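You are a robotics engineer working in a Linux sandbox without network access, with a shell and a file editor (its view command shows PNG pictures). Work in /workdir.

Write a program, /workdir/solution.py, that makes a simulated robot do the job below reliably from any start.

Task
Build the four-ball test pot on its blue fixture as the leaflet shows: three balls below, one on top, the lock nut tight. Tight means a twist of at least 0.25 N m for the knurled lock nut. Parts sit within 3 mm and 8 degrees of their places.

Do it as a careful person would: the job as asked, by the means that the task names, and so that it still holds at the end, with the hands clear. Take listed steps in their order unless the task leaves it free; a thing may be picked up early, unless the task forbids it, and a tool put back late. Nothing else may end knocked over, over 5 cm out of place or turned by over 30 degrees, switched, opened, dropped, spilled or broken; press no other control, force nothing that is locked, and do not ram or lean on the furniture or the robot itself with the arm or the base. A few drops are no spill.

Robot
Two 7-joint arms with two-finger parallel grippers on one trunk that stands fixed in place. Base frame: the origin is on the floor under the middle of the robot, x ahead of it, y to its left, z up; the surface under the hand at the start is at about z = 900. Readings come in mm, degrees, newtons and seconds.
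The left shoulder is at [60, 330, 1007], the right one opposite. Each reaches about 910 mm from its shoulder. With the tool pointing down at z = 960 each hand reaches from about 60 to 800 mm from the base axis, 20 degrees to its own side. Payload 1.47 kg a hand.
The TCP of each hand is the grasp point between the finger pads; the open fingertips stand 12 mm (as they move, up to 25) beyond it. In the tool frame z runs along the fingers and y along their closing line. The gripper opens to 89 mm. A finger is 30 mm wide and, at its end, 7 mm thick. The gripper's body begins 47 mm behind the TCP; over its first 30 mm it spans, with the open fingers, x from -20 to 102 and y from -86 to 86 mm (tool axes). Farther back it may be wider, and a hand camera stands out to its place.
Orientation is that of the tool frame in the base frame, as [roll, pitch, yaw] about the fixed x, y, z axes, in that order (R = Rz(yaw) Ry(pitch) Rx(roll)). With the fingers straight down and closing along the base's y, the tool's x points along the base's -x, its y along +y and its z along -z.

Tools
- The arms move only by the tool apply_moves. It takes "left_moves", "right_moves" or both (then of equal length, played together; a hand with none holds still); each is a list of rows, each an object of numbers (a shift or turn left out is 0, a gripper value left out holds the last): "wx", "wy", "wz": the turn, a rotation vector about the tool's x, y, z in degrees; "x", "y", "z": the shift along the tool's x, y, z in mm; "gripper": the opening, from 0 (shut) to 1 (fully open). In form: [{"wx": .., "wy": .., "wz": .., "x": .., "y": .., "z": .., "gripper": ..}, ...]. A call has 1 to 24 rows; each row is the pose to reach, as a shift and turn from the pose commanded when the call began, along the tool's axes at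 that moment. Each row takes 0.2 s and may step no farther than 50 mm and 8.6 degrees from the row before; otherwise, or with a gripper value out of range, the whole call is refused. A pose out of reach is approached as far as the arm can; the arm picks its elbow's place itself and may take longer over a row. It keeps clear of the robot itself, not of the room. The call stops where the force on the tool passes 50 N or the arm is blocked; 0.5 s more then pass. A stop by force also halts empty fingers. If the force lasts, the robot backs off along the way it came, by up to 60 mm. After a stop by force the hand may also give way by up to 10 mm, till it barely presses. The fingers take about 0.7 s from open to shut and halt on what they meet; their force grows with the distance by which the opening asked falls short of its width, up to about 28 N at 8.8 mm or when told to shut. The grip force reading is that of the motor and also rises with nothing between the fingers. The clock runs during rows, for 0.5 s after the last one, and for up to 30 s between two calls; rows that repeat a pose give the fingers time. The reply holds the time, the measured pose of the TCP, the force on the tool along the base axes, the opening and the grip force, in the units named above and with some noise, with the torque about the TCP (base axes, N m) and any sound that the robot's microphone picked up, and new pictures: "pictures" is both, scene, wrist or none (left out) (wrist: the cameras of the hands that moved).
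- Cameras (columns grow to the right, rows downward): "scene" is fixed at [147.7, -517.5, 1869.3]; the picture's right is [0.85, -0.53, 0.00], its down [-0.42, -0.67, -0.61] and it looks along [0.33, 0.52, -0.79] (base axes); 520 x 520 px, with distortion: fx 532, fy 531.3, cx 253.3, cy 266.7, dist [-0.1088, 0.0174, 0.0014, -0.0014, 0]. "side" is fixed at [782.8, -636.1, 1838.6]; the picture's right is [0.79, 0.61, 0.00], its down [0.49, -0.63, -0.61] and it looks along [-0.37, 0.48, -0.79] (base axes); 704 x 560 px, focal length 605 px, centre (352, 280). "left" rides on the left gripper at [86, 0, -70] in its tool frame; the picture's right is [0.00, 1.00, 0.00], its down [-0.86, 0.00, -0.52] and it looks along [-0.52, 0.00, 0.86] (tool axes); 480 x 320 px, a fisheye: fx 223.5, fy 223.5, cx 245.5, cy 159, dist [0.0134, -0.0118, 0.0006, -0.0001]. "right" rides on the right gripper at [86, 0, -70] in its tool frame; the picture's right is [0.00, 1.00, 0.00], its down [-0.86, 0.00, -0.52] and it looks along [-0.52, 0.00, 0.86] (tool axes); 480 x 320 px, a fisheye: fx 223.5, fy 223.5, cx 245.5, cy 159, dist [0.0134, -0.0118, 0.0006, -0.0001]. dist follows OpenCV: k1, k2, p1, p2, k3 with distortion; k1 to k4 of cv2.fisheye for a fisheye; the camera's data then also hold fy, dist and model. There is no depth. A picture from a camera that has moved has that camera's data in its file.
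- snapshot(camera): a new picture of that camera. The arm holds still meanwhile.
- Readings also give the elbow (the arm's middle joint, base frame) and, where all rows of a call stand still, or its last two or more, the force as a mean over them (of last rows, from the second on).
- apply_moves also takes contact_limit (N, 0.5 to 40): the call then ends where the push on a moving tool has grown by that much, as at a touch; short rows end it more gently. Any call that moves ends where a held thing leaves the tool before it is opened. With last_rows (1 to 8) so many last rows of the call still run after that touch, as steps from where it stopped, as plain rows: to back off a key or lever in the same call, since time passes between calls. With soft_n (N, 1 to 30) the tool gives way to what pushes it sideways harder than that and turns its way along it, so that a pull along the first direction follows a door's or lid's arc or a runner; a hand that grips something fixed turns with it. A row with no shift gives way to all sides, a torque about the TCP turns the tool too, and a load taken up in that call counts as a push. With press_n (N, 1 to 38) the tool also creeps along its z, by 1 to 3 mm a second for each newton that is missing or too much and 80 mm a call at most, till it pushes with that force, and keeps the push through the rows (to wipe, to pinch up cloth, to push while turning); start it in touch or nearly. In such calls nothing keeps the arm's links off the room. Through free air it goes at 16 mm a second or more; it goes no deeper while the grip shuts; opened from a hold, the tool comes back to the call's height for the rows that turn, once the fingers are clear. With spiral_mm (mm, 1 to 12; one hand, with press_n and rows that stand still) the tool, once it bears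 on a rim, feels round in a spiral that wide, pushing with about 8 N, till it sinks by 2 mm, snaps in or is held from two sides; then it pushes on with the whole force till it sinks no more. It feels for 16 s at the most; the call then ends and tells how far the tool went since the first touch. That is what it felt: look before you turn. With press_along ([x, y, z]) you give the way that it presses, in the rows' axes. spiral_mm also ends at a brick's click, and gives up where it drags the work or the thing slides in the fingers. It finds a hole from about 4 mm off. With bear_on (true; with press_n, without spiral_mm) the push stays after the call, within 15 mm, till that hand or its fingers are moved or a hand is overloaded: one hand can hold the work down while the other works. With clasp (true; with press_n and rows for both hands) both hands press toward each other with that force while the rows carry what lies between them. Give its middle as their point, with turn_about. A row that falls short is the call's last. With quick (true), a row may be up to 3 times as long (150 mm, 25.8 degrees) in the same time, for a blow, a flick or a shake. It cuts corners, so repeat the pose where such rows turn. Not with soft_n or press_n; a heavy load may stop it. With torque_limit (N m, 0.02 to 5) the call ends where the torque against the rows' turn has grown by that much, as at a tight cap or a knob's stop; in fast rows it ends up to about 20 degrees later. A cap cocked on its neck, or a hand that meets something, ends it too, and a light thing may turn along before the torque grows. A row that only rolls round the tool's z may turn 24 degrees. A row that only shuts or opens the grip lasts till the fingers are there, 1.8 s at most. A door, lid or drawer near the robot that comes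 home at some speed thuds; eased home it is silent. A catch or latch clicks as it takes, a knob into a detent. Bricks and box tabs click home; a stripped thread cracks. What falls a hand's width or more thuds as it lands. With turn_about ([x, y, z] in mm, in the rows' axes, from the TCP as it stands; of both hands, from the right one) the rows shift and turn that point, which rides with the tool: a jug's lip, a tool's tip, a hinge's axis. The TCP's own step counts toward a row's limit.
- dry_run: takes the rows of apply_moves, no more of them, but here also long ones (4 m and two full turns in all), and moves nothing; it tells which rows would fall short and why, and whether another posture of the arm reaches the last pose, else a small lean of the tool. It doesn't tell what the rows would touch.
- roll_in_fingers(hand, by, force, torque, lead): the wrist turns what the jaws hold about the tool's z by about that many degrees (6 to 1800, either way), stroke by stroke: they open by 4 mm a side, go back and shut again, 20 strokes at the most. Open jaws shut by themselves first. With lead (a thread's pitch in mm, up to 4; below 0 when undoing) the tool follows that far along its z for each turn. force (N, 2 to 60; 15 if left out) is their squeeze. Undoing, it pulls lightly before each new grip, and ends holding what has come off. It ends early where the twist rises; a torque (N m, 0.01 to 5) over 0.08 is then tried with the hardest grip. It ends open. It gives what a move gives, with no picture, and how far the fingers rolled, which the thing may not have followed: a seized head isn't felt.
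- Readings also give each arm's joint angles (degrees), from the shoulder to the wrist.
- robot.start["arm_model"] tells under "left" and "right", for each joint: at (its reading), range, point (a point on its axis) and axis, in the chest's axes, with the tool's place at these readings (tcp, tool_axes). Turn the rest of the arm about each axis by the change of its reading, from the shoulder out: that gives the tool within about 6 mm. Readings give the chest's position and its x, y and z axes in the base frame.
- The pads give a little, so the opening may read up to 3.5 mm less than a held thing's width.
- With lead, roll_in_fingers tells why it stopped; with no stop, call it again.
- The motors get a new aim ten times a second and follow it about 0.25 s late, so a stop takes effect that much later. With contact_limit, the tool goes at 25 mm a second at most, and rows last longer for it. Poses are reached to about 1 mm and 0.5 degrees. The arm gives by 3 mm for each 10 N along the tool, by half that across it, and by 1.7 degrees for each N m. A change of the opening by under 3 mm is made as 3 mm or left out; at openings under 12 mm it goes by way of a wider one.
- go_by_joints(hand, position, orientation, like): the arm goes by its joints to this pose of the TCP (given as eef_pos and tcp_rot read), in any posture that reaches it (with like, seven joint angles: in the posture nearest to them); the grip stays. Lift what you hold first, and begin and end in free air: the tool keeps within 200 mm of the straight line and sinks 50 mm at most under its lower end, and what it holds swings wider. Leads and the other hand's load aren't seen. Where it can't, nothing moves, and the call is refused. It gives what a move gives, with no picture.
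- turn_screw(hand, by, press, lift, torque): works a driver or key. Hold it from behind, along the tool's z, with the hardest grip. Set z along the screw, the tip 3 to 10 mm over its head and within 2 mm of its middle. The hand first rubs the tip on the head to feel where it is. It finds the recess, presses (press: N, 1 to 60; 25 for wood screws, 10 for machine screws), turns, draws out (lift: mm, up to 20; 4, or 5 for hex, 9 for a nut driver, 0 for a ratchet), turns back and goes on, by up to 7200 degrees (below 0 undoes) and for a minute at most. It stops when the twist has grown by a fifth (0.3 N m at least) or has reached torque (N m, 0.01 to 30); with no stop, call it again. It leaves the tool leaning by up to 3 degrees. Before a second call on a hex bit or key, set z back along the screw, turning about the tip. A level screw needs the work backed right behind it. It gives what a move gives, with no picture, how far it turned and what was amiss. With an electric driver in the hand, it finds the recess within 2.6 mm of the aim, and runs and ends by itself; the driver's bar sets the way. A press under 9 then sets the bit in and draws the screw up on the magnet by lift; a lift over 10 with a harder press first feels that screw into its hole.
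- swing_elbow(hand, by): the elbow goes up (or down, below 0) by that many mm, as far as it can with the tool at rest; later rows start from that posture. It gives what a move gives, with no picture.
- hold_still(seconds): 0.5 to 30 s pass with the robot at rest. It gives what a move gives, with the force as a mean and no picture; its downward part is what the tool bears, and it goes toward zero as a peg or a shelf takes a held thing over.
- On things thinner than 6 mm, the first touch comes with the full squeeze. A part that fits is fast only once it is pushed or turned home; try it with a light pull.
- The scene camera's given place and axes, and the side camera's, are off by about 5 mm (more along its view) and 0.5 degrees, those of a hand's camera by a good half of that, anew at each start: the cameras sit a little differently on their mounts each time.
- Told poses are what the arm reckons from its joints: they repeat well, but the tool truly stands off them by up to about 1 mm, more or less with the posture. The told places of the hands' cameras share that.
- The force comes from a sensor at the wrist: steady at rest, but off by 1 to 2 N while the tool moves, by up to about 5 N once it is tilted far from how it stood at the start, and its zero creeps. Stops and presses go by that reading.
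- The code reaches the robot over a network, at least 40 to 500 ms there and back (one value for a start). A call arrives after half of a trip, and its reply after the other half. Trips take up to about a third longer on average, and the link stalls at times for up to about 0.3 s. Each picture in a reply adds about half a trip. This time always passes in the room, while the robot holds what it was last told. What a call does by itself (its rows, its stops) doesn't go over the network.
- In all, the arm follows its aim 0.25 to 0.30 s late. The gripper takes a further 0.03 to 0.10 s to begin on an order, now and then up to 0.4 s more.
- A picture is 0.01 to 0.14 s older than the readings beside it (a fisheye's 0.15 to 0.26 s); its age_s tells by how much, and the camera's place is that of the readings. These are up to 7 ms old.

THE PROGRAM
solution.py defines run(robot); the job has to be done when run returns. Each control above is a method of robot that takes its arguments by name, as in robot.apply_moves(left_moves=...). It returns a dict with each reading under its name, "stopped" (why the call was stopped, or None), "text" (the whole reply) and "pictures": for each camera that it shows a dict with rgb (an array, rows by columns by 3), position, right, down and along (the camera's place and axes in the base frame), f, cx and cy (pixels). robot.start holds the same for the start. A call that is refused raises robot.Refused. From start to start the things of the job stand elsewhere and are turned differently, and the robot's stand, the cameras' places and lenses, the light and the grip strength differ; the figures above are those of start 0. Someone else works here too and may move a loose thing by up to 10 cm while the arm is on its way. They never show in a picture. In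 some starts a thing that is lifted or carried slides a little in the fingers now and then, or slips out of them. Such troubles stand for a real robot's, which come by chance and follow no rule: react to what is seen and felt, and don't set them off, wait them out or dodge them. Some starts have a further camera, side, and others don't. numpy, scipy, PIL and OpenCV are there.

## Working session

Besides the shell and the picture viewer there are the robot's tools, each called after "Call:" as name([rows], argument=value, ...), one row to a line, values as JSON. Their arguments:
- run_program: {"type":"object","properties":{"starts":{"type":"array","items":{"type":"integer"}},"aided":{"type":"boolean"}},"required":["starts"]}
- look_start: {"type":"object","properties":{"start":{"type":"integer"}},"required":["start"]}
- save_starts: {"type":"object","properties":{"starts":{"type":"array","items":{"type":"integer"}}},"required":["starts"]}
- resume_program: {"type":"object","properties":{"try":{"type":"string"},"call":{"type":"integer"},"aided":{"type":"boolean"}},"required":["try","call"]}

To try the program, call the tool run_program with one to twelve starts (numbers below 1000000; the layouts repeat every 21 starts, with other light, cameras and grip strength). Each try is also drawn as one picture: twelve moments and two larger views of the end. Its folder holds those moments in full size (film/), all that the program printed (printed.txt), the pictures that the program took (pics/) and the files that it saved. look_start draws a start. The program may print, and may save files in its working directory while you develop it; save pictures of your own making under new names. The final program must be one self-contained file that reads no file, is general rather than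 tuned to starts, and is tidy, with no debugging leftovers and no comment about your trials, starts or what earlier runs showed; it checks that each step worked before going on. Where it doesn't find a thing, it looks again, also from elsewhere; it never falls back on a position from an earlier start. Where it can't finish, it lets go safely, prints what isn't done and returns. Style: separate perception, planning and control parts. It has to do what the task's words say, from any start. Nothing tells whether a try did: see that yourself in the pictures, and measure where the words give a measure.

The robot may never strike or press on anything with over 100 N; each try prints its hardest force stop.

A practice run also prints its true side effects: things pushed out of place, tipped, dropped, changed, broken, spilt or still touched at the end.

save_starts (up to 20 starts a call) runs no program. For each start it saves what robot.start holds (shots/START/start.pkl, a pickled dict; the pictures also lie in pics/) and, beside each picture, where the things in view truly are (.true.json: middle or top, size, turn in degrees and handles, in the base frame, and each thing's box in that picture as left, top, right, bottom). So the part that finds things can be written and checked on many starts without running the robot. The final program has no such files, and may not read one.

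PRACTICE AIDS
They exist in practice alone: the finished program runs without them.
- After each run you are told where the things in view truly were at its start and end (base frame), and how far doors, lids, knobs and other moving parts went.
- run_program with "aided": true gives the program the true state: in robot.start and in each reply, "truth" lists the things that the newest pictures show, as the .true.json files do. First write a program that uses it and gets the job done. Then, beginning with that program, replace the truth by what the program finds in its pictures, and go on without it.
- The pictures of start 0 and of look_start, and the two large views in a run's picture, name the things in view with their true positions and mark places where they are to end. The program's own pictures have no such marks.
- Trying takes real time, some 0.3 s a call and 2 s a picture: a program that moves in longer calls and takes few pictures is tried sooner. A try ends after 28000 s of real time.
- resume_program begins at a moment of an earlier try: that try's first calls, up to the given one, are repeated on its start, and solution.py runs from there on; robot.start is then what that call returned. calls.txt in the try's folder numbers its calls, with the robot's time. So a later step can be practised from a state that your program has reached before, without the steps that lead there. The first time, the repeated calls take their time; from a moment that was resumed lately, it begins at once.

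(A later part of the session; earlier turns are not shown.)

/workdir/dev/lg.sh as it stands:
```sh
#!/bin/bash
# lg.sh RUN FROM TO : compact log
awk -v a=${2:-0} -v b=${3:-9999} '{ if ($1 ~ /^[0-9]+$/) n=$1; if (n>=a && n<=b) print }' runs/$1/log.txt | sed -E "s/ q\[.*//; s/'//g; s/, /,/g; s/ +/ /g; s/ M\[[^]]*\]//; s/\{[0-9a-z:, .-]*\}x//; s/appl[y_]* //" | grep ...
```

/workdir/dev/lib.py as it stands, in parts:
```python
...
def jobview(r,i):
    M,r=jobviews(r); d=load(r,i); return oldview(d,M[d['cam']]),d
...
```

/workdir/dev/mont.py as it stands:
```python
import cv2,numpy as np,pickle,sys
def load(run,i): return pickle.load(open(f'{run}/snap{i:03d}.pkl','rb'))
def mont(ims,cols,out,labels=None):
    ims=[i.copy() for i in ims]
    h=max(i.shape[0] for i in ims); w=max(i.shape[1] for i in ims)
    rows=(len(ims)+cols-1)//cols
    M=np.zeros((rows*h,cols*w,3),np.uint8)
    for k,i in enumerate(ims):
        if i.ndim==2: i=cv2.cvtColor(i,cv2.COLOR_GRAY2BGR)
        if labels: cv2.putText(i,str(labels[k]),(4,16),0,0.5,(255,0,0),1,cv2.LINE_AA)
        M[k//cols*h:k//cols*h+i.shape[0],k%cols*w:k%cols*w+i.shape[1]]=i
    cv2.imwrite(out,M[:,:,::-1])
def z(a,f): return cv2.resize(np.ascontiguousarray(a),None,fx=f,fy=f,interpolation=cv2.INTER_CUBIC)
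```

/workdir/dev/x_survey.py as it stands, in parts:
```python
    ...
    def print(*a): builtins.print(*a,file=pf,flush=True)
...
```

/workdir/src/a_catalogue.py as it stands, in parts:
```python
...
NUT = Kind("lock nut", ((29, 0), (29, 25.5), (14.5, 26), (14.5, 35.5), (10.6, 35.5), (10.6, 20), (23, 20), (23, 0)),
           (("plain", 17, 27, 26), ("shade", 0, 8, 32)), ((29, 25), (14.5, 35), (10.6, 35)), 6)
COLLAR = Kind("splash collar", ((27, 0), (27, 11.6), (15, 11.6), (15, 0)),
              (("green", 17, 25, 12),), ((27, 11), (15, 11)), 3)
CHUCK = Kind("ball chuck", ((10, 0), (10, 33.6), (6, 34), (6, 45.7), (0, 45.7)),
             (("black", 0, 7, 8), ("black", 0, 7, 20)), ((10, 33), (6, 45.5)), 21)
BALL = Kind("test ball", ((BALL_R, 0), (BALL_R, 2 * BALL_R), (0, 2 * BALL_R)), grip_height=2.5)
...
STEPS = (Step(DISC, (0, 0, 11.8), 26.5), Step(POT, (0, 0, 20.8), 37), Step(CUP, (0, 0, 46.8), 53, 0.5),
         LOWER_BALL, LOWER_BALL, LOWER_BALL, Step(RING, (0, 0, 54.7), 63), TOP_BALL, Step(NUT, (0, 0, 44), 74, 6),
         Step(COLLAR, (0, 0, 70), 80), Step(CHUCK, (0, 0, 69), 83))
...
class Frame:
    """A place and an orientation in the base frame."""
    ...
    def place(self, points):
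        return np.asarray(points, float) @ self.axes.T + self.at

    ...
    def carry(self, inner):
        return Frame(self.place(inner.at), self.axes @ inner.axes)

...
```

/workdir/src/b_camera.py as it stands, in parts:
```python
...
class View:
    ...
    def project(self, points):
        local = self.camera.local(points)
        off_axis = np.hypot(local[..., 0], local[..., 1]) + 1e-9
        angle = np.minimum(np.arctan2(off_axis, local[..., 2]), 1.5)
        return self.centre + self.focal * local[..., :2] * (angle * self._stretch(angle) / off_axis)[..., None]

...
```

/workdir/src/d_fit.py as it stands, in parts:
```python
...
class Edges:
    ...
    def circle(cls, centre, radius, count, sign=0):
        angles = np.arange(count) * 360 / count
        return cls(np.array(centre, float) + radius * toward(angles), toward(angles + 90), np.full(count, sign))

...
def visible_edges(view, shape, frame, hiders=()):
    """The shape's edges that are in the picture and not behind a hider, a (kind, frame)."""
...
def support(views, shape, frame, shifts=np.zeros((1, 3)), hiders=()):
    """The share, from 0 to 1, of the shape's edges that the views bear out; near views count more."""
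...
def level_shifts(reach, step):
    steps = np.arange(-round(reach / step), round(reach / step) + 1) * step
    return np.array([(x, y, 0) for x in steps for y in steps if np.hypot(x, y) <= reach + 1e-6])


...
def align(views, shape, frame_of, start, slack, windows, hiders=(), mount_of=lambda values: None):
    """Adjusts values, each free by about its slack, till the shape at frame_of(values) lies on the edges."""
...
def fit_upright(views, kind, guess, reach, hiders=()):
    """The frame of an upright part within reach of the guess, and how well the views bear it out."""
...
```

Call:
run_program(starts=[42,43,44,45,46,47,48,49], aided=true)

```text
start 42: the program ran to its end; ended at 565 s after 252 calls; force stops 0; side effects: none; picture: runs/020_start42/film.png
truly, at the start (base frame, mm): bronze thrust disc middle [427.0, 155.0, 904.0], turned -104.0 degrees; steel ball pot middle [562.0, 273.0, 916.0], turned 142.0 degrees; black ball cup middle [500.0, 158.0, 906.0], turned -74.0 degrees; steel test ball middle [545.0, -282.0, 906.0], turned 102.0 degrees; steel test ball middle [442.0, 166.0, 915.0], turned -57.0 degrees; steel test ball middle [456.0, -235.0, 906.0], turned 167.0 degrees; steel test ball middle [603.0, -230.0, 906.0], turned 18.0 degrees; brass clamp ring middle [662.0, -93.0, 905.0], turned 142.0 degrees; black ball chuck middle [548.0, -224.0, 923.0], turned 54.0 degrees; green splash collar middle [820.0, -131.0, 906.0], turned 126.0 degrees; knurled lock nut middle [444.0, 18.0, 918.0], turned 23.0 degrees; ball board middle [490.0, -150.0, 908.0], turned -90.0 degrees
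truly, at the end (base frame, mm): bronze thrust disc middle [590.0, 70.0, 916.0], turned -105.0 degrees; steel ball pot middle [590.0, 38.0, 937.0], turned -90.0 degrees; black ball cup middle [590.0, 70.0, 953.0], turned -80.0 degrees; steel test ball middle [597.0, 70.0, 957.0], turned 144.0 degrees; steel test ball middle [586.0, 76.0, 957.0], turned -66.0 degrees; steel test ball middle [587.0, 64.0, 957.0], turned 156.0 degrees; steel test ball middle [590.0, 70.0, 967.0], turned 38.0 degrees; brass clamp ring middle [590.0, 70.0, 960.0], turned 168.0 degrees; black ball chuck middle [591.0, 68.0, 992.0], turned 78.0 degrees; green splash collar middle [590.0, 70.0, 976.0], turned 148.0 degrees; knurled lock nut middle [590.0, 70.0, 962.0], turned 33.0 degrees; pressure gauge middle [495.0, 630.0, 930.0], turned -90.0 degrees; peg board middle [495.0, 700.0, 911.0], turned -90.0 degrees; ball board middle [490.0, -150.0, 908.0], turned -90.0 degrees
The test pot is built and its lock nut is tight.
clock 564.9

start 43: the program ran to its end; ended at 490 s after 259 calls; force stops 0; side effects: none; picture: runs/020_start43/film.png
truly, at the start (base frame, mm): bronze thrust disc middle [654.0, 196.0, 904.0], turned 26.0 degrees; steel ball pot middle [537.0, 213.0, 916.0], turned -159.0 degrees; black ball cup middle [413.0, 313.0, 906.0], turned 10.0 degrees; steel test ball middle [399.0, -249.0, 906.0], turned -157.0 degrees; steel test ball middle [459.0, -92.0, 906.0], turned -23.0 degrees; steel test ball middle [448.0, 52.0, 906.0], turned -140.0 degrees; steel test ball middle [630.0, -102.0, 906.0], turned 94.0 degrees; brass clamp ring middle [750.0, 39.0, 905.0], turned 173.0 degrees; black ball chuck middle [670.0, -163.0, 923.0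], turned -86.0 degrees; green splash collar middle [430.0, -19.0, 906.0], turned 160.0 degrees; knurled lock nut middle [662.0, 114.0, 918.0], turned 3.0 degrees; ball board middle [490.0, -200.0, 908.0], turned -90.0 degrees
truly, at the end (base frame, mm): bronze thrust disc middle [590.0, 20.0, 916.0], turned 39.0 degrees; steel ball pot middle [590.0, -13.0, 937.0], turned -90.0 degrees; black ball cup middle [591.0, 20.0, 953.0], turned 35.0 degrees; steel test ball middle [597.0, 19.0, 957.0], turned -106.0 degrees; steel test ball middle [588.0, 26.0, 957.0], turned 9.0 degrees; steel test ball middle [586.0, 14.0, 957.0], turned -81.0 degrees; steel test ball middle [590.0, 20.0, 967.0], turned 27.0 degrees; brass clamp ring middle [590.0, 20.0, 960.0], turned 159.0 degrees; black ball chuck middle [590.0, 21.0, 992.0], turned -68.0 degrees; green splash collar middle [590.0, 20.0, 976.0], turned 154.0 degrees; knurled lock nut middle [590.0, 20.0, 962.0], turned -24.0 degrees; pressure gauge middle [495.0, 580.0, 930.0], turned -90.0 degrees; peg board middle [495.0, 650.0, 911.0], turned -90.0 degrees; ball board middle [490.0, -200.0, 908.0], turned -90.0 degrees; steel vessel head middle [610.0, 640.0, 925.0], turned -96.0 degrees
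The test pot is built and its lock nut is tight.
clock 489.6

start 44: the program ran to its end; ended at 505 s after 242 calls; force stops 0; side effects: none; picture: runs/020_start44/film.png
truly, at the start (base frame, mm): bronze thrust disc middle [413.0, 27.0, 904.0], turned -79.0 degrees; steel ball pot middle [611.0, 223.0, 916.0], turned -174.0 degrees; black ball cup middle [690.0, 32.0, 906.0], turned 4.0 degrees; steel test ball middle [721.0, -427.0, 906.0], turned 125.0 degrees; steel test ball middle [668.0, -432.0, 906.0], turned -177.0 degrees; steel test ball middle [469.0, -28.0, 906.0], turned 39.0 degrees; steel test ball middle [681.0, -215.0, 906.0], turned 89.0 degrees; brass clamp ring middle [709.0, -51.0, 905.0], turned 90.0 degrees; black ball chuck middle [590.0, -269.0, 923.0], turned 139.0 degrees; green splash collar middle [386.0, -153.0, 906.0], turned -2.0 degrees; knurled lock nut middle [530.0, -448.0, 918.0], turned -131.0 degrees; ball board middle [490.0, -300.0, 908.0], turned -90.0 degrees
truly, at the end (base frame, mm): bronze thrust disc middle [590.0, -80.0, 916.0], turned -77.0 degrees; steel ball pot middle [590.0, -113.0, 937.0], turned -89.0 degrees; black ball cup middle [590.0, -80.0, 953.0], turned 19.0 degrees; steel test ball middle [591.0, -80.0, 967.0], turned 154.0 degrees; steel test ball middle [587.0, -74.0, 957.0], turned -116.0 degrees; steel test ball middle [598.0, -81.0, 957.0], turned 52.0 degrees; steel test ball middle [586.0, -86.0, 957.0], turned 125.0 degrees; brass clamp ring middle [591.0, -80.0, 960.0], turned 72.0 degrees; black ball chuck middle [588.0, -79.0, 992.0], turned 158.0 degrees; green splash collar middle [590.0, -80.0, 976.0], turned -5.0 degrees; knurled lock nut middle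 [590.0, -80.0, 962.0], turned -94.0 degrees; pressure gauge middle [495.0, 480.0, 930.0], turned -90.0 degrees; peg board middle [495.0, 550.0, 911.0], turned -90.0 degrees; ball board middle [490.0, -300.0, 908.0], turned -90.0 degrees; steel vessel head middle [610.0, 540.0, 925.0], turned -96.0 degrees
The test pot is built and its lock nut is tight.
clock 505.3

start 45: the program ran to its end; ended at 564 s after 293 calls; force stops 0; side effects: none; picture: runs/020_start45/film.png
truly, at the start (base frame, mm): bronze thrust disc middle [667.0, -5.0, 904.0], turned 97.0 degrees; steel ball pot middle [589.0, 203.0, 916.0], turned -105.0 degrees; black ball cup middle [528.0, 52.0, 906.0], turned 134.0 degrees; steel test ball middle [673.0, -342.0, 906.0], turned -156.0 degrees; steel test ball middle [762.0, -305.0, 906.0], turned 137.0 degrees; steel test ball middle [574.0, -121.0, 918.0], turned -53.0 degrees; steel test ball middle [579.0, -343.0, 906.0], turned 130.0 degrees; brass clamp ring middle [474.0, -128.0, 905.0], turned -98.0 degrees; black ball chuck middle [515.0, -456.0, 923.0], turned -133.0 degrees; green splash collar middle [699.0, -87.0, 906.0], turned 15.0 degrees; knurled lock nut middle [394.0, -216.0, 918.0], turned 157.0 degrees; ball board middle [490.0, -300.0, 908.0], turned -90.0 degrees
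truly, at the end (base frame, mm): bronze thrust disc middle [590.0, -80.0, 916.0], turned 94.0 degrees; steel ball pot middle [590.0, -113.0, 937.0], turned -89.0 degrees; black ball cup middle [590.0, -81.0, 953.0], turned 71.0 degrees; steel test ball middle [587.0, -74.0, 957.0], turned -172.0 degrees; steel test ball middle [589.0, -81.0, 967.0], turned -134.0 degrees; steel test ball middle [596.0, -82.0, 957.0], turned -170.0 degrees; steel test ball middle [585.0, -86.0, 957.0], turned 104.0 degrees; brass clamp ring middle [589.0, -81.0, 960.0], turned -105.0 degrees; black ball chuck middle [591.0, -80.0, 992.0], turned -93.0 degrees; green splash collar middle [590.0, -81.0, 976.0], turned 19.0 degrees; knurled lock nut middle [590.0, -80.0, 962.0], turned 163.0 degrees; pressure gauge middle [495.0, 480.0, 930.0], turned -90.0 degrees; peg board middle [495.0, 550.0, 911.0], turned -90.0 degrees; ball board middle [490.0, -300.0, 908.0], turned -90.0 degrees; steel vessel head middle [610.0, 540.0, 925.0], turned -96.0 degrees
Trouble: the test ball has slipped from the fingers.
The test pot is built and its lock nut is tight.
clock 563.8

start 46: the program ran to its end; ended at 570 s after 269 calls; force stops 0; side effects: none; picture: runs/020_start46/film.png
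truly, at the start (base frame, mm): bronze thrust disc middle [496.0, -52.0, 904.0], turned -6.0 degrees; steel ball pot middle [725.0, 134.0, 916.0], turned 34.0 degrees; black ball cup middle [581.0, 21.0, 906.0], turned 27.0 degrees; steel test ball middle [620.0, -398.0, 906.0], turned -19.0 degrees; steel test ball middle [554.0, -422.0, 906.0], turned 46.0 degrees; brass clamp ring middle [798.0, -178.0, 905.0], turned 179.0 degrees; black ball chuck middle [426.0, -246.0, 923.0], turned 78.0 degrees; green splash collar middle [687.0, -354.0, 906.0], turned -41.0 degrees; knurled lock nut middle [496.0, -177.0, 918.0], turned 50.0 degrees; ball board middle [590.0, -300.0, 908.0], turned -90.0 degrees
truly, at the end (base frame, mm): bronze thrust disc middle [690.0, -80.0, 916.0], turned -16.0 degrees; steel ball pot middle [690.0, -112.0, 937.0], turned -90.0 degrees; black ball cup middle [690.0, -80.0, 953.0], turned 13.0 degrees; steel test ball middle [690.0, -80.0, 967.0], turned 20.0 degrees; steel test ball middle [686.0, -86.0, 957.0], turned 72.0 degrees; steel test ball middle [697.0, -80.0, 957.0], turned -175.0 degrees; brass clamp ring middle [690.0, -80.0, 960.0], turned -178.0 degrees; black ball chuck middle [691.0, -80.0, 992.0], turned 87.0 degrees; green splash collar middle [690.0, -80.0, 976.0], turned -17.0 degrees; knurled lock nut middle [690.0, -80.0, 962.0], turned 49.0 degrees; pressure gauge middle [595.0, 480.0, 930.0], turned -90.0 degrees; peg board middle [595.0, 550.0, 911.0], turned -90.0 degrees; ball board middle [590.0, -300.0, 908.0], turned -90.0 degrees
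The test pot is built and its lock nut is tight.
clock 569.8

start 47: the program ran to its end; ended at 625 s after 280 calls; force stops 0; side effects: none; picture: runs/020_start47/film.png
truly, at the start (base frame, mm): bronze thrust disc middle [529.0, 210.0, 904.0], turned 27.0 degrees; steel ball pot middle [710.0, 63.0, 916.0], turned -10.0 degrees; black ball cup middle [543.0, 124.0, 906.0], turned 143.0 degrees; steel test ball middle [650.0, -51.0, 918.0], turned -126.0 degrees; steel test ball middle [454.0, -260.0, 906.0], turned 26.0 degrees; steel test ball middle [725.0, -367.0, 906.0], turned -114.0 degrees; steel test ball middle [530.0, -43.0, 906.0], turned 98.0 degrees; brass clamp ring middle [644.0, -313.0, 905.0], turned -114.0 degrees; black ball chuck middle [696.0, -181.0, 923.0], turned -39.0 degrees; green splash collar middle [866.0, -266.0, 906.0], turned 146.0 degrees; knurled lock nut middle [476.0, -104.0, 918.0], turned -96.0 degrees; ball board middle [540.0, -250.0, 908.0], turned -90.0 degrees
truly, at the end (base frame, mm): bronze thrust disc middle [641.0, -30.0, 916.0], turned 9.0 degrees; steel ball pot middle [640.0, -62.0, 937.0], turned -90.0 degrees; black ball cup middle [640.0, -29.0, 953.0], turned 153.0 degrees; steel test ball middle [637.0, -23.0, 957.0], turned -15.0 degrees; steel test ball middle [647.0, -30.0, 957.0], turned 41.0 degrees; steel test ball middle [640.0, -29.0, 968.0], turned -92.0 degrees; steel test ball middle [636.0, -35.0, 957.0], turned 130.0 degrees; brass clamp ring middle [640.0, -29.0, 960.0], turned -96.0 degrees; black ball chuck middle [639.0, -31.0, 992.0], turned -26.0 degrees; green splash collar middle [640.0, -29.0, 976.0], turned 169.0 degrees; knurled lock nut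 middle [640.0, -30.0, 962.0], turned -100.0 degrees; pressure gauge middle [545.0, 530.0, 930.0], turned -90.0 degrees; copper gasket middle [545.0, 588.0, 917.0], turned -90.0 degrees; peg board middle [545.0, 600.0, 911.0], turned -90.0 degrees; ball board middle [540.0, -250.0, 908.0], turned -90.0 degrees
The test pot is built and its lock nut is tight.
clock 625.2

start 48: the program ran to its end; ended at 546 s after 263 calls; force stops 0; side effects: none; picture: runs/020_start48/film.png
truly, at the start (base frame, mm): bronze thrust disc middle [421.0, -9.0, 904.0], turned -139.0 degrees; steel ball pot middle [552.0, 271.0, 916.0], turned -161.0 degrees; black ball cup middle [475.0, 189.0, 906.0], turned 13.0 degrees; steel test ball middle [556.0, -284.0, 906.0], turned 27.0 degrees; steel test ball middle [489.0, -84.0, 906.0], turned -165.0 degrees; steel test ball middle [588.0, -262.0, 906.0], turned 113.0 degrees; steel test ball middle [638.0, -129.0, 917.0], turned -173.0 degrees; brass clamp ring middle [635.0, -109.0, 905.0], turned -52.0 degrees; black ball chuck middle [595.0, 159.0, 923.0], turned -122.0 degrees; green splash collar middle [754.0, -181.0, 906.0], turned 49.0 degrees; knurled lock nut middle [703.0, 48.0, 918.0], turned 90.0 degrees; ball board middle [527.0, -116.0, 908.0], turned -76.0 degrees
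truly, at the end (base frame, mm): bronze thrust disc middle [590.0, 70.0, 916.0], turned -144.0 degrees; steel ball pot middle [590.0, 38.0, 937.0], turned -89.0 degrees; black ball cup middle [590.0, 70.0, 953.0], turned 39.0 degrees; steel test ball middle [587.0, 77.0, 957.0], turned 92.0 degrees; steel test ball middle [590.0, 71.0, 967.0], turned -145.0 degrees; steel test ball middle [586.0, 65.0, 957.0], turned 177.0 degrees; steel test ball middle [597.0, 70.0, 957.0], turned -118.0 degrees; brass clamp ring middle [590.0, 71.0, 960.0], turned -44.0 degrees; black ball chuck middle [588.0, 69.0, 992.0], turned -100.0 degrees; green splash collar middle [589.0, 71.0, 976.0], turned 73.0 degrees; knurled lock nut middle [589.0, 70.0, 962.0], turned 96.0 degrees; pressure gauge middle [495.0, 630.0, 930.0], turned -90.0 degrees; peg board middle [495.0, 700.0, 911.0], turned -90.0 degrees
The test pot is built and its lock nut is tight.
clock 546.1

start 49: the program ran to its end; ended at 577 s after 267 calls; force stops 0; side effects: none; picture: runs/020_start49/film.png
truly, at the start (base frame, mm): bronze thrust disc middle [686.0, 245.0, 904.0], turned 65.0 degrees; steel ball pot middle [452.0, 327.0, 916.0], turned -130.0 degrees; black ball cup middle [332.0, 49.0, 906.0], turned 16.0 degrees; steel test ball middle [563.0, 129.0, 906.0], turned -64.0 degrees; steel test ball middle [584.0, -65.0, 906.0], turned -145.0 degrees; steel test ball middle [392.0, -52.0, 906.0], turned 50.0 degrees; steel test ball middle [611.0, -250.0, 906.0], turned -138.0 degrees; brass clamp ring middle [472.0, 13.0, 905.0], turned 73.0 degrees; black ball chuck middle [644.0, -161.0, 923.0], turned 172.0 degrees; green splash collar middle [818.0, -187.0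, 906.0], turned -38.0 degrees; knurled lock nut middle [673.0, 129.0, 918.0], turned 174.0 degrees; ball board middle [490.0, -150.0, 908.0], turned -90.0 degrees
truly, at the end (base frame, mm): bronze thrust disc middle [590.0, 70.0, 916.0], turned 48.0 degrees; steel ball pot middle [590.0, 37.0, 937.0], turned -89.0 degrees; black ball cup middle [590.0, 70.0, 953.0], turned 0.0 degrees; steel test ball middle [590.0, 70.0, 967.0], turned -118.0 degrees; steel test ball middle [597.0, 69.0, 957.0], turned 148.0 degrees; steel test ball middle [586.0, 64.0, 957.0], turned -31.0 degrees; steel test ball middle [587.0, 76.0, 957.0], turned -142.0 degrees; brass clamp ring middle [590.0, 70.0, 960.0], turned 80.0 degrees; black ball chuck middle [590.0, 69.0, 992.0], turned -167.0 degrees; green splash collar middle [590.0, 69.0, 976.0], turned -12.0 degrees; knurled lock nut middle [590.0, 69.0, 962.0], turned 161.0 degrees; pressure gauge middle [495.0, 630.0, 930.0], turned -90.0 degrees; peg board middle [495.0, 700.0, 911.0], turned -90.0 degrees; ball board middle [490.0, -150.0, 908.0], turned -90.0 degrees
The test pot is built and its lock nut is tight.
clock 577.1
```

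```bash
cd /workdir; for s in 42 43 44 45 46 47 48 49; do echo "== $s"; grep -E 'trio_error|False|TROUBLE|AROUND' runs/020_start$s/log.txt | tr -s ' \n' ' '; echo; grep '# stack' runs/020_start$s/log.txt | tail -1 | tr -s ' '; done; W=200 dev/lg.sh 020_start48 248 300;  W=200 dev/lg.sh 020_start44 228 300
```

```text
== 42
 # trio_error 7 
 # stack disc[-0. -1. 16.] pot[ -0. -33. 37.] cup[-0. -1. 53.] ball[ 7. -1. 57.]T10 ball[-4. 5. 57.]T10 ball[-3. -7. 57.]T6 ball[-0. -1. 67.]T4 ring[-0. -1. 60.] chuck[ 1. -3. 92.]T7 collar[-0. -1. 76.] nut[-0. -1. 62.]
== 43
 # trio_error -54 # trio_error -5 
 # stack disc[-0. -0. 16.] pot[ -0. -33. 37.] cup[ 1. -0. 53.] ball[ 7. -1. 57.]T125 ball[-2. 6. 57.]T61 ball[-4. -6. 57.]T57 ball[-0. -0. 67.]T17 ring[-0. -0. 60.] chuck[-0. 1. 92.]T3 collar[-0. -0. 76.] nut[-0. -0. 62.]
== 44
 # trio_error -26 # trio_error -2 
 # stack disc[-0. -2. 16.] pot[ -0. -35. 37.] cup[-0. -2. 53.] ball[ 1. -2. 67.]T12 ball[-3. 4. 57.]T35 ball[ 8. -3. 57.]T114 ball[-4. -8. 57.]T13 ring[ 1. -2. 60.] chuck[-2. -1. 92.]T6 collar[-0. -2. 76.] nut[-0. -2. 62.]
== 45
 # trio_error 50 # trio_error 59 # trio_error -1 # TROUBLE the test ball has slipped from the fingers [ 691.1 -249.3 1026.1] # AROUND [ 691.1 -249.3 1026.1] snaps 45 50 | pot[591.0,-113.0,937.0]T0 ball[707.0,-269.0,906.0]T122 collar[699.0,-87.0,906.0]T0 
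 # stack disc[ 0. 0. 16.] pot[ 0. -33. 37.] cup[ 0. -1. 53.] ball[-3. 6. 57.]T38 ball[-1. -1. 67.]T120 ball[ 6. -2. 57.]T66 ball[-5. -6. 57.]T25 ring[-1. -1. 60.] chuck[ 1. 0. 92.]T5 collar[ 0. -1. 76.] nut[ 0. 0. 62.]
== 46
 # trio_error 4 
 # stack disc[-1. 0. 16.] pot[ -1. -32. 37.] cup[-1. 0. 53.] ball[-1. 0. 67.]T5 ball[-5. -6. 57.]T6 ball[ 6. 0. 57.]T29 ring[-1. 0. 60.] chuck[ 0. 0. 92.]T2 collar[-1. 0. 76.] nut[-1. 0. 62.]
== 47
 # trio_error -23 # trio_error -0 
 # stack disc[ 1. -0. 16.] pot[ 0. -32. 37.] cup[ 0. 1. 53.] ball[-3. 7. 57.]T38 ball[ 7. -0. 57.]T106 ball[ 0. 1. 68.]T5 ball[-4. -5. 57.]T56 ring[ 0. 1. 60.] chuck[-1. -1. 92.]T5 collar[ 0. 1. 76.] nut[ 0. -0. 62.]
== 48
 # trio_error -32 # trio_error -0 
 # stack disc[ 1. -0. 16.] pot[ 1. -32. 37.] cup[ 1. -0. 53.] ball[-2. 7. 57.]T36 ball[ 1. 1. 67.]T8 ball[-3. -5. 57.]T28 ball[ 8. -0. 57.]T119 ring[ 1. 1. 60.] chuck[-1. -1. 92.]T6 collar[-0. 1. 76.] nut[-0. -0. 62.]
== 49
 # trio_error 35 # trio_error -0 
 # stack disc[ 0. 1. 16.] pot[ 0. -32. 37.] cup[ 0. 1. 53.] ball[ 0. 1. 67.]T2 ball[ 7. -0. 57.]T37 ball[-4. -5. 57.]T130 ball[-3. 7. 57.]T30 ring[ 0. 1. 60.] chuck[ 0. -0. 92.]T2 collar[ 0. -0. 76.] nut[ 0. -0. 62.]
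248 524.3 go_by l > [570.4,166.9,983.1] [-179.8,0.1,-47.8] g72.8 gf0.1 F[-0.1,0.3,-0.1] 
249 525.4 l 1x{x: 20.84,y: -12.11,z: 0.2} > [593.4,160.3,982.2] [-179.9,0.2,-47.8] g72.5 gf0.1 F[-0.2,0.0,-0.2] 
250 526.7 l 1x{gripper: 0.43} > [593.4,160.3,982.2] [-179.8,0.2,-47.8] g37.5 gf0.0 F[-0.1,0.1,-0.2] 
 # stack disc[ 1. -0. 16.] pot[ 1. -32. 37.] cup[ 1. -0. 53.] ball[-2. 7. 57.]T36 ball[ 1. 1. 68.]T8 ball[-3. -5. 57.]T28 ball[ 8. -0. 57.]T119 ring[ 1. 1. 60.] collar[-0. 1. 76.] nut[-0. -0. 62.]
 # relocate ball chuck [593.5 159.67 900. ] -> [594.76 158.21 900. ] yaw 0.0 true-est [0.24 0.79 0. ] tilt 0
252 530.4 l 13x{x: 2.32,y: 0.31,z: 36.33} {contact_limit: 3.0} > [594.6,158.5,946.2] [-179.8,0.2,-47.8] g37.5 gf0.0 F[0.1,-0.2,-0.3] 
253 531.6 l 1x{gripper: 0.0} > [594.6,158.6,946.4] [-179.8,0.2,-47.8] g20.0 gf28.0 F[0.3,-0.1,-0.2] 
254 532.9 l 2x{z: -20.0} > [594.0,158.2,966.6] [-179.8,0.2,-47.8] g20.0 gf27.8 F[0.2,-0.4,-1.1] 
255 535.1 l 3x{z: -71.52} > [595.0,157.5,1038.1] [-179.9,0.2,-47.8] g20.0 gf27.8 F[0.0,0.0,-1.1] 
256 537.2 l 3x{x: 61.28,y: 62.88,z: 0.08,wz: -21.58} > [589.6,70.0,1038.8] [180.0,-0.1,-26.0] g20.0 gf27.6 F[0.3,0.2,-1.0] 
 # refit_load ball chuck [ 0. 0. 45.99] -> [ 0. 0. 45.99] tilt 0.1 yaw -26.0 true-est [ 0.33 0.04 -0.81] tilt 0
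258 540.4 l 9x{x: -0.15,y: -0.08,z: 26.43} {contact_limit: 3.0} > [589.3,70.1,1015.4] [180.0,-0.1,-26.1] g20.0 gf27.5 F[0.0,-0.2,0.5] stopped in row 9 (left hand): the force on the tool changed by as 
259 541.6 l 1x{gripper: 0.36} > [589.3,70.1,1015.3] [180.0,-0.1,-26.1] g32.5 gf0.0 F[0.1,-0.3,-0.1] 
260 542.5 l 1x{z: -36.7} > [589.5,70.2,1049.9] [179.9,0.0,-26.1] g32.5 gf0.0 F[0.1,0.0,-0.5] 
 # ADV built 11 checked 10 call 260
261 543.7 l 2x{x: -61.09,y: -0.01,z: 9.38,wz: -0.01} > [534.4,97.5,1042.1] [180.0,-0.1,-26.1] g32.5 gf0.1 F[-0.2,-0.1,-0.3] 
 # stack disc[ 1. -0. 16.] pot[ 1. -32. 37.] cup[ 1. -0. 53.] ball[-2. 7. 57.]T36 ball[ 1. 1. 67.]T8 ball[-3. -5. 57.]T28 ball[ 8. -0. 57.]T119 ring[ 1. 1. 60.] chuck[-1. -1. 92.]T6 collar[-0. 1. 76.]
 # is_seated ball chuck True
263 546.1 go_by l > [299.3,450.6,1150.3] [179.7,-0.1,0.2] g32.5 gf0.1 F[0.6,-0.2,0.1] 
228 483.9 r 1x{gripper: 0.43} > [589.8,-267.9,982.9] [-179.9,-0.2,6.8] g37.6 gf0.0 F[0.4,0.0,-0.2] 
 # relocate ball chuck [ 589.89 -267.5 900. ] -> [ 591.01 -267.46 900. ] yaw 0.0 true-est [-1.01 -1.54 0. ] tilt 0
230 487.5 r 13x{x: 1.26,y: -0.25,z: 36.86} {contact_limit: 3.0} > [590.7,-267.0,946.2] [-179.9,-0.2,6.8] g37.6 gf0.0 F[0.2,0.1,-0.1] 
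231 488.9 r 1x{gripper: 0.0} > [590.6,-266.8,946.5] [-179.9,-0.2,6.8] g20.3 gf27.8 F[0.0,0.6,0.0] 
232 490.0 r 2x{z: -20.0} > [591.3,-267.2,965.9] [-179.9,0.1,6.8] g20.3 gf28.1 F[0.3,0.0,-1.0] 
233 491.8 r 4x{z: -91.9} > [590.8,-267.6,1058.0] [-179.9,0.2,6.8] g20.3 gf27.9 F[0.3,0.3,-1.5] 
234 493.9 r 7x{x: 21.22,y: -187.87,wz: -18.68} > [590.2,-78.5,1057.6] [179.9,0.2,25.1] g20.3 gf28.0 F[0.1,0.0,-0.5] 
235 495.0 r 1x{x: -0.04,y: -0.14,z: 19.8} > [590.0,-77.7,1038.4] [179.9,0.2,25.1] g20.3 gf27.7 F[0.5,-0.1,-1.4] 
 # refit_load ball chuck [ 0. 0. 45.99] -> [-0. 0. 45.99] tilt 0.2 yaw 25.1 true-est [-0.89 -2.16 -0.41] tilt 1
237 498.2 r 9x{x: -0.12,y: 0.27,z: 26.2} {contact_limit: 3.0} > [590.5,-78.0,1015.5] [179.9,0.2,25.1] g20.3 gf27.7 F[0.5,0.1,0.9] stopped in row 9 (right hand): the force on the tool changed by as muc
238 499.3 r 1x{gripper: 0.36} > [590.5,-78.0,1015.4] [179.9,0.2,25.1] g32.4 gf0.1 F[0.7,0.3,0.3] 
239 501.0 r 1x{z: -36.7} > [590.2,-78.3,1051.1] [179.9,0.2,25.1] g32.4 gf0.0 F[0.5,0.5,-0.5] 
 # ADV built 11 checked 10 call 239
240 503.1 r 2x{x: -61.33,y: -0.34,z: 11.05,wz: 0.3} > [535.2,-103.8,1040.5] [179.9,0.2,25.1] g32.4 gf0.1 F[0.5,0.0,-0.4] 
 # stack disc[-0. -2. 16.] pot[ -0. -35. 37.] cup[-0. -2. 53.] ball[ 1. -2. 67.]T12 ball[-3. 4. 57.]T35 ball[ 8. -3. 57.]T114 ball[-4. -8. 57.]T13 ring[ 1. -2. 60.] chuck[-2. -1. 92.]T6 collar[-0. -2.
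 # is_seated ball chuck True
242 505.3 go_by r > [300.0,-449.8,1150.2] [180.0,-0.3,0.0] g32.4 gf0.0 F[0.1,-0.1,-0.5] 
```

```bash
cd /workdir; cat > dev/t_tmp.py <<'E'
from lib import *
ims=[]
for r in sorted(glob.glob('runs/020_*')):
    r=r[5:]; n=len(glob.glob(f'runs/{r}/snap*.pkl'))-1; v,d=jobview(r,n); S=pickle.load(open(f'runs/{r}/state_end.pkl','rb')); fx=Frame(*S['fixtures'][v.hand])
    T={t['name'].split()[-1]:t for t in d['truth']}
    P=lambda s:fx.carry(Frame(np.array(s.seat,float)))
    nut,sn=fit_upright([v],NUT,P(STEPS[8]),2,[(COLLAR,P(STEPS[9])),(CHUCK,P(STEPS[10]))])
    col,sc=fit_upright([v],COLLAR,P(STEPS[9]),2,[(NUT,P(STEPS[8])),(CHUCK,P(STEPS[10]))])
    o=''
    for base in (fx,nut,col):
        seat=Frame(np.array([*base.at[:2],969.]))
        fo=lambda l:Frame(seat.at,Rotation.from_rotvec((-l[1],l[0],0),degrees=True).as_matrix())
        hid=[(NUT,P(STEPS[8]))]
        L=level_shifts(9,1.0)[:,:2]; sc_=[support([v],CHUCK,fo(l),hiders=hid)[0] for l in L]
        l=align([v],CHUCK,fo,L[np.argmax(sc_)],2.0,(2,1.5),hid); o+=f' | {l.round(1)} {np.hypot(*l):.1f} s{max(sc_):.2f}'
    print(r,'true',T['chuck']['tilt'],np.array(T['chuck']['centre'][:2])-T['nut']['centre'][:2],o,(nut.at-fx.at)[:2],(col.at-fx.at)[:2])
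    im=zoom(d['rgb'],4); f=fo(l); e=visible_edges(v,CHUCK,f,hid)
    for p in v.project(f.place(e.points)): cv2.circle(im,tuple(((p+.5)*4).astype(int)),1,(255,0,0),-1)
    u,w=(v.project(seat.at+(0,0,20))*4).astype(int); ims.append(im[max(w-180,0):w+180,u-180:u+180])
mont(ims,4,'v/b.png')
E
python3 dev/t_tmp.py
```

```text
020_start42 true 7 [ 1. -2.]  | [ 4.3 -5. ] 6.5 s0.42 | [ 4.1 -5.1] 6.5 s0.41 | [ 4.9 -5.2] 7.1 s0.40 [0.17 0.12] [-0.36  0.29]
020_start43 true 3 [0. 1.]  | [0.3 0.9] 0.9 s0.41 | [2.1 2.3] 3.1 s0.37 | [0.2 0.7] 0.7 s0.40 [-1.2  -0.95] [0.09 0.18]
020_start44 true 6 [-2.  1.]  | [-3.5  1.5] 3.8 s0.30 | [-3.5  2.9] 4.5 s0.35 | [-2.7  2.5] 3.7 s0.32 [ 0.05 -0.94] [-0.51 -0.52]
020_start45 true 5 [1. 0.]  | [4.9 2.2] 5.4 s0.45 | [4.9 3.4] 6.0 s0.43 | [4.3 2.5] 5.0 s0.43 [ 0.03 -0.68] [ 0.33 -0.17]
020_start46 true 2 [1. 0.]  | [ 2.8 -0.1] 2.8 s0.37 | [2.7 0.1] 2.7 s0.38 | [2.8 0.6] 2.9 s0.36 [ 0.02 -0.18] [-0.13 -0.61]
020_start47 true 5 [-1. -1.]  | [-3.4 -3.8] 5.1 s0.33 | [-2.5 -2.7] 3.7 s0.31 | [-2.7 -4.3] 5.1 s0.32 [-0.01 -0.26] [-0.    0.61]
020_start48 true 6 [-1. -1.]  | [-2.7 -4.6] 5.3 s0.37 | [-1.7 -3.1] 3.5 s0.36 | [-3.  -2.7] 4.0 s0.33 [-1.07 -0.29] [-0.12 -0.47]
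020_start49 true 2 [0. 0.]  | [ 1.4 -2.7] 3.0 s0.41 | [ 2.1 -1.4] 2.5 s0.36 | [ 0.2 -2.7] 2.7 s0.42 [-0.58 -1.08] [0.82 0.  ]
```

View /workdir/v/b.png

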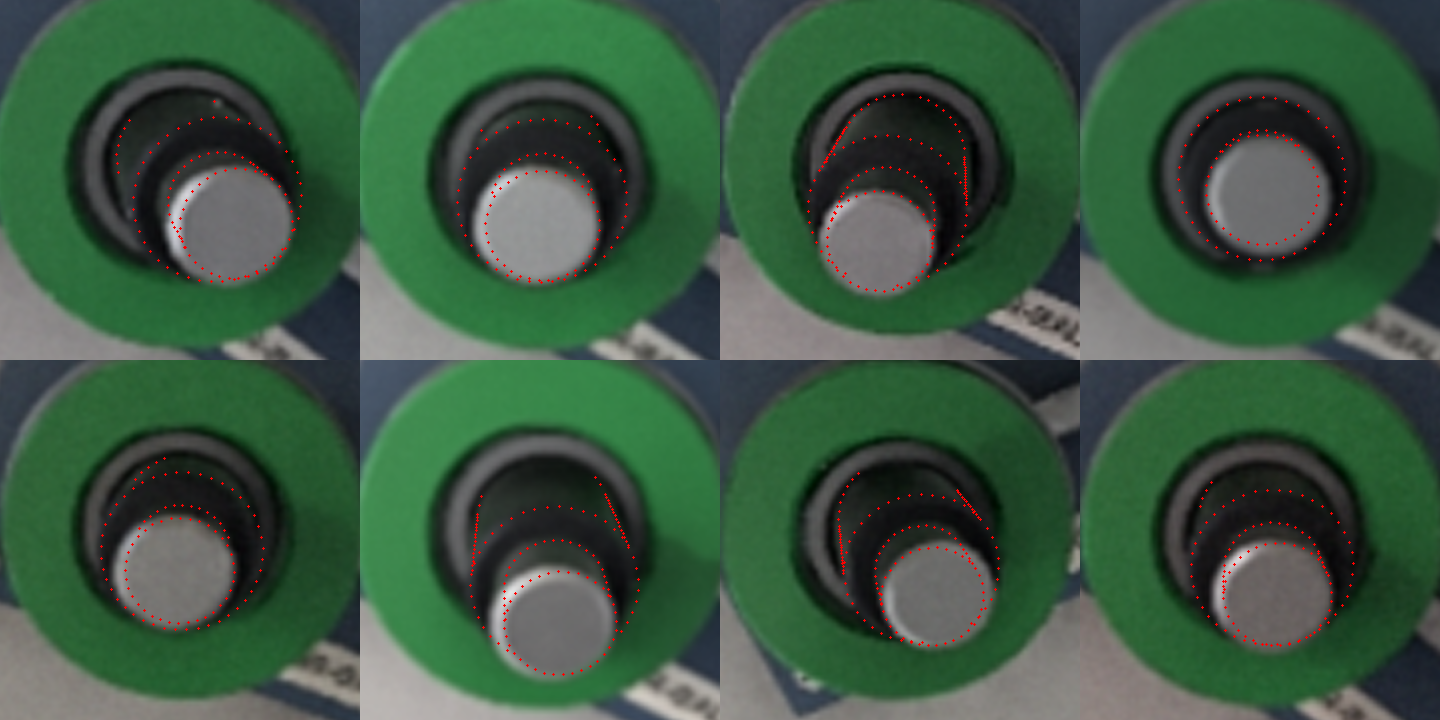

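```bash
cd /workdir; sed -i 's/CHUCK = Kind("ball chuck", ((10, 0), (10, 33.6), (6, 34), (6, 45.7), (0, 45.7)),/CHUCK = Kind("ball chuck", ((10.2, 0), (10.2, 33.6), (6.6, 34), (6.6, 45.7), (0, 45.7)),/; s/((10, 33), (6, 45.5)), 21)/((10, 33), (6.5, 45.5)), 21)/' src/a_catalogue.py; python3 dev/t_tmp.py
```

```text
020_start42 true 7 [ 1. -2.]  | [ 3.6 -4.2] 5.5 s0.47 | [ 3.3 -4.4] 5.5 s0.49 | [ 4.  -4.6] 6.1 s0.53 [0.18 0.12] [-0.36  0.29]
020_start43 true 3 [0. 1.]  | [0.  1.7] 1.7 s0.44 | [1.5 2.9] 3.2 s0.38 | [-0.1  1.4] 1.4 s0.42 [-1.17 -0.98] [0.09 0.18]
020_start44 true 6 [-2.  1.]  | [-4.1  1.9] 4.5 s0.38 | [-4.2  3.2] 5.2 s0.47 | [-3.4  2.6] 4.3 s0.35 [ 0.04 -0.94] [-0.51 -0.52]
020_start45 true 5 [1. 0.]  | [4.3 1.2] 4.5 s0.48 | [4.3 2.1] 4.7 s0.49 | [3.9 1.5] 4.2 s0.46 [ 0.03 -0.68] [ 0.31 -0.17]
020_start46 true 2 [1. 0.]  | [2.2 0.5] 2.3 s0.40 | [2.2 0.7] 2.3 s0.43 | [2.4 1.3] 2.7 s0.41 [ 0.03 -0.16] [-0.11 -0.62]
020_start47 true 5 [-1. -1.]  | [-3.3 -2.6] 4.2 s0.39 | [-3.4 -2.2] 4.0 s0.41 | [-3.3 -3.4] 4.8 s0.41 [ 0.   -0.27] [-0.    0.61]
020_start48 true 6 [-1. -1.]  | [-3.4 -4.1] 5.4 s0.46 | [-1.9 -3.8] 4.3 s0.51 | [-3.2 -3.5] 4.8 s0.40 [-1.07 -0.28] [-0.1  -0.46]
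020_start49 true 2 [0. 0.]  | [ 0.5 -2.3] 2.4 s0.43 | [ 1.4 -1. ] 1.7 s0.43 | [-0.5 -2.4] 2.4 s0.42 [-0.59 -1.07] [0.82 0.  ]
```

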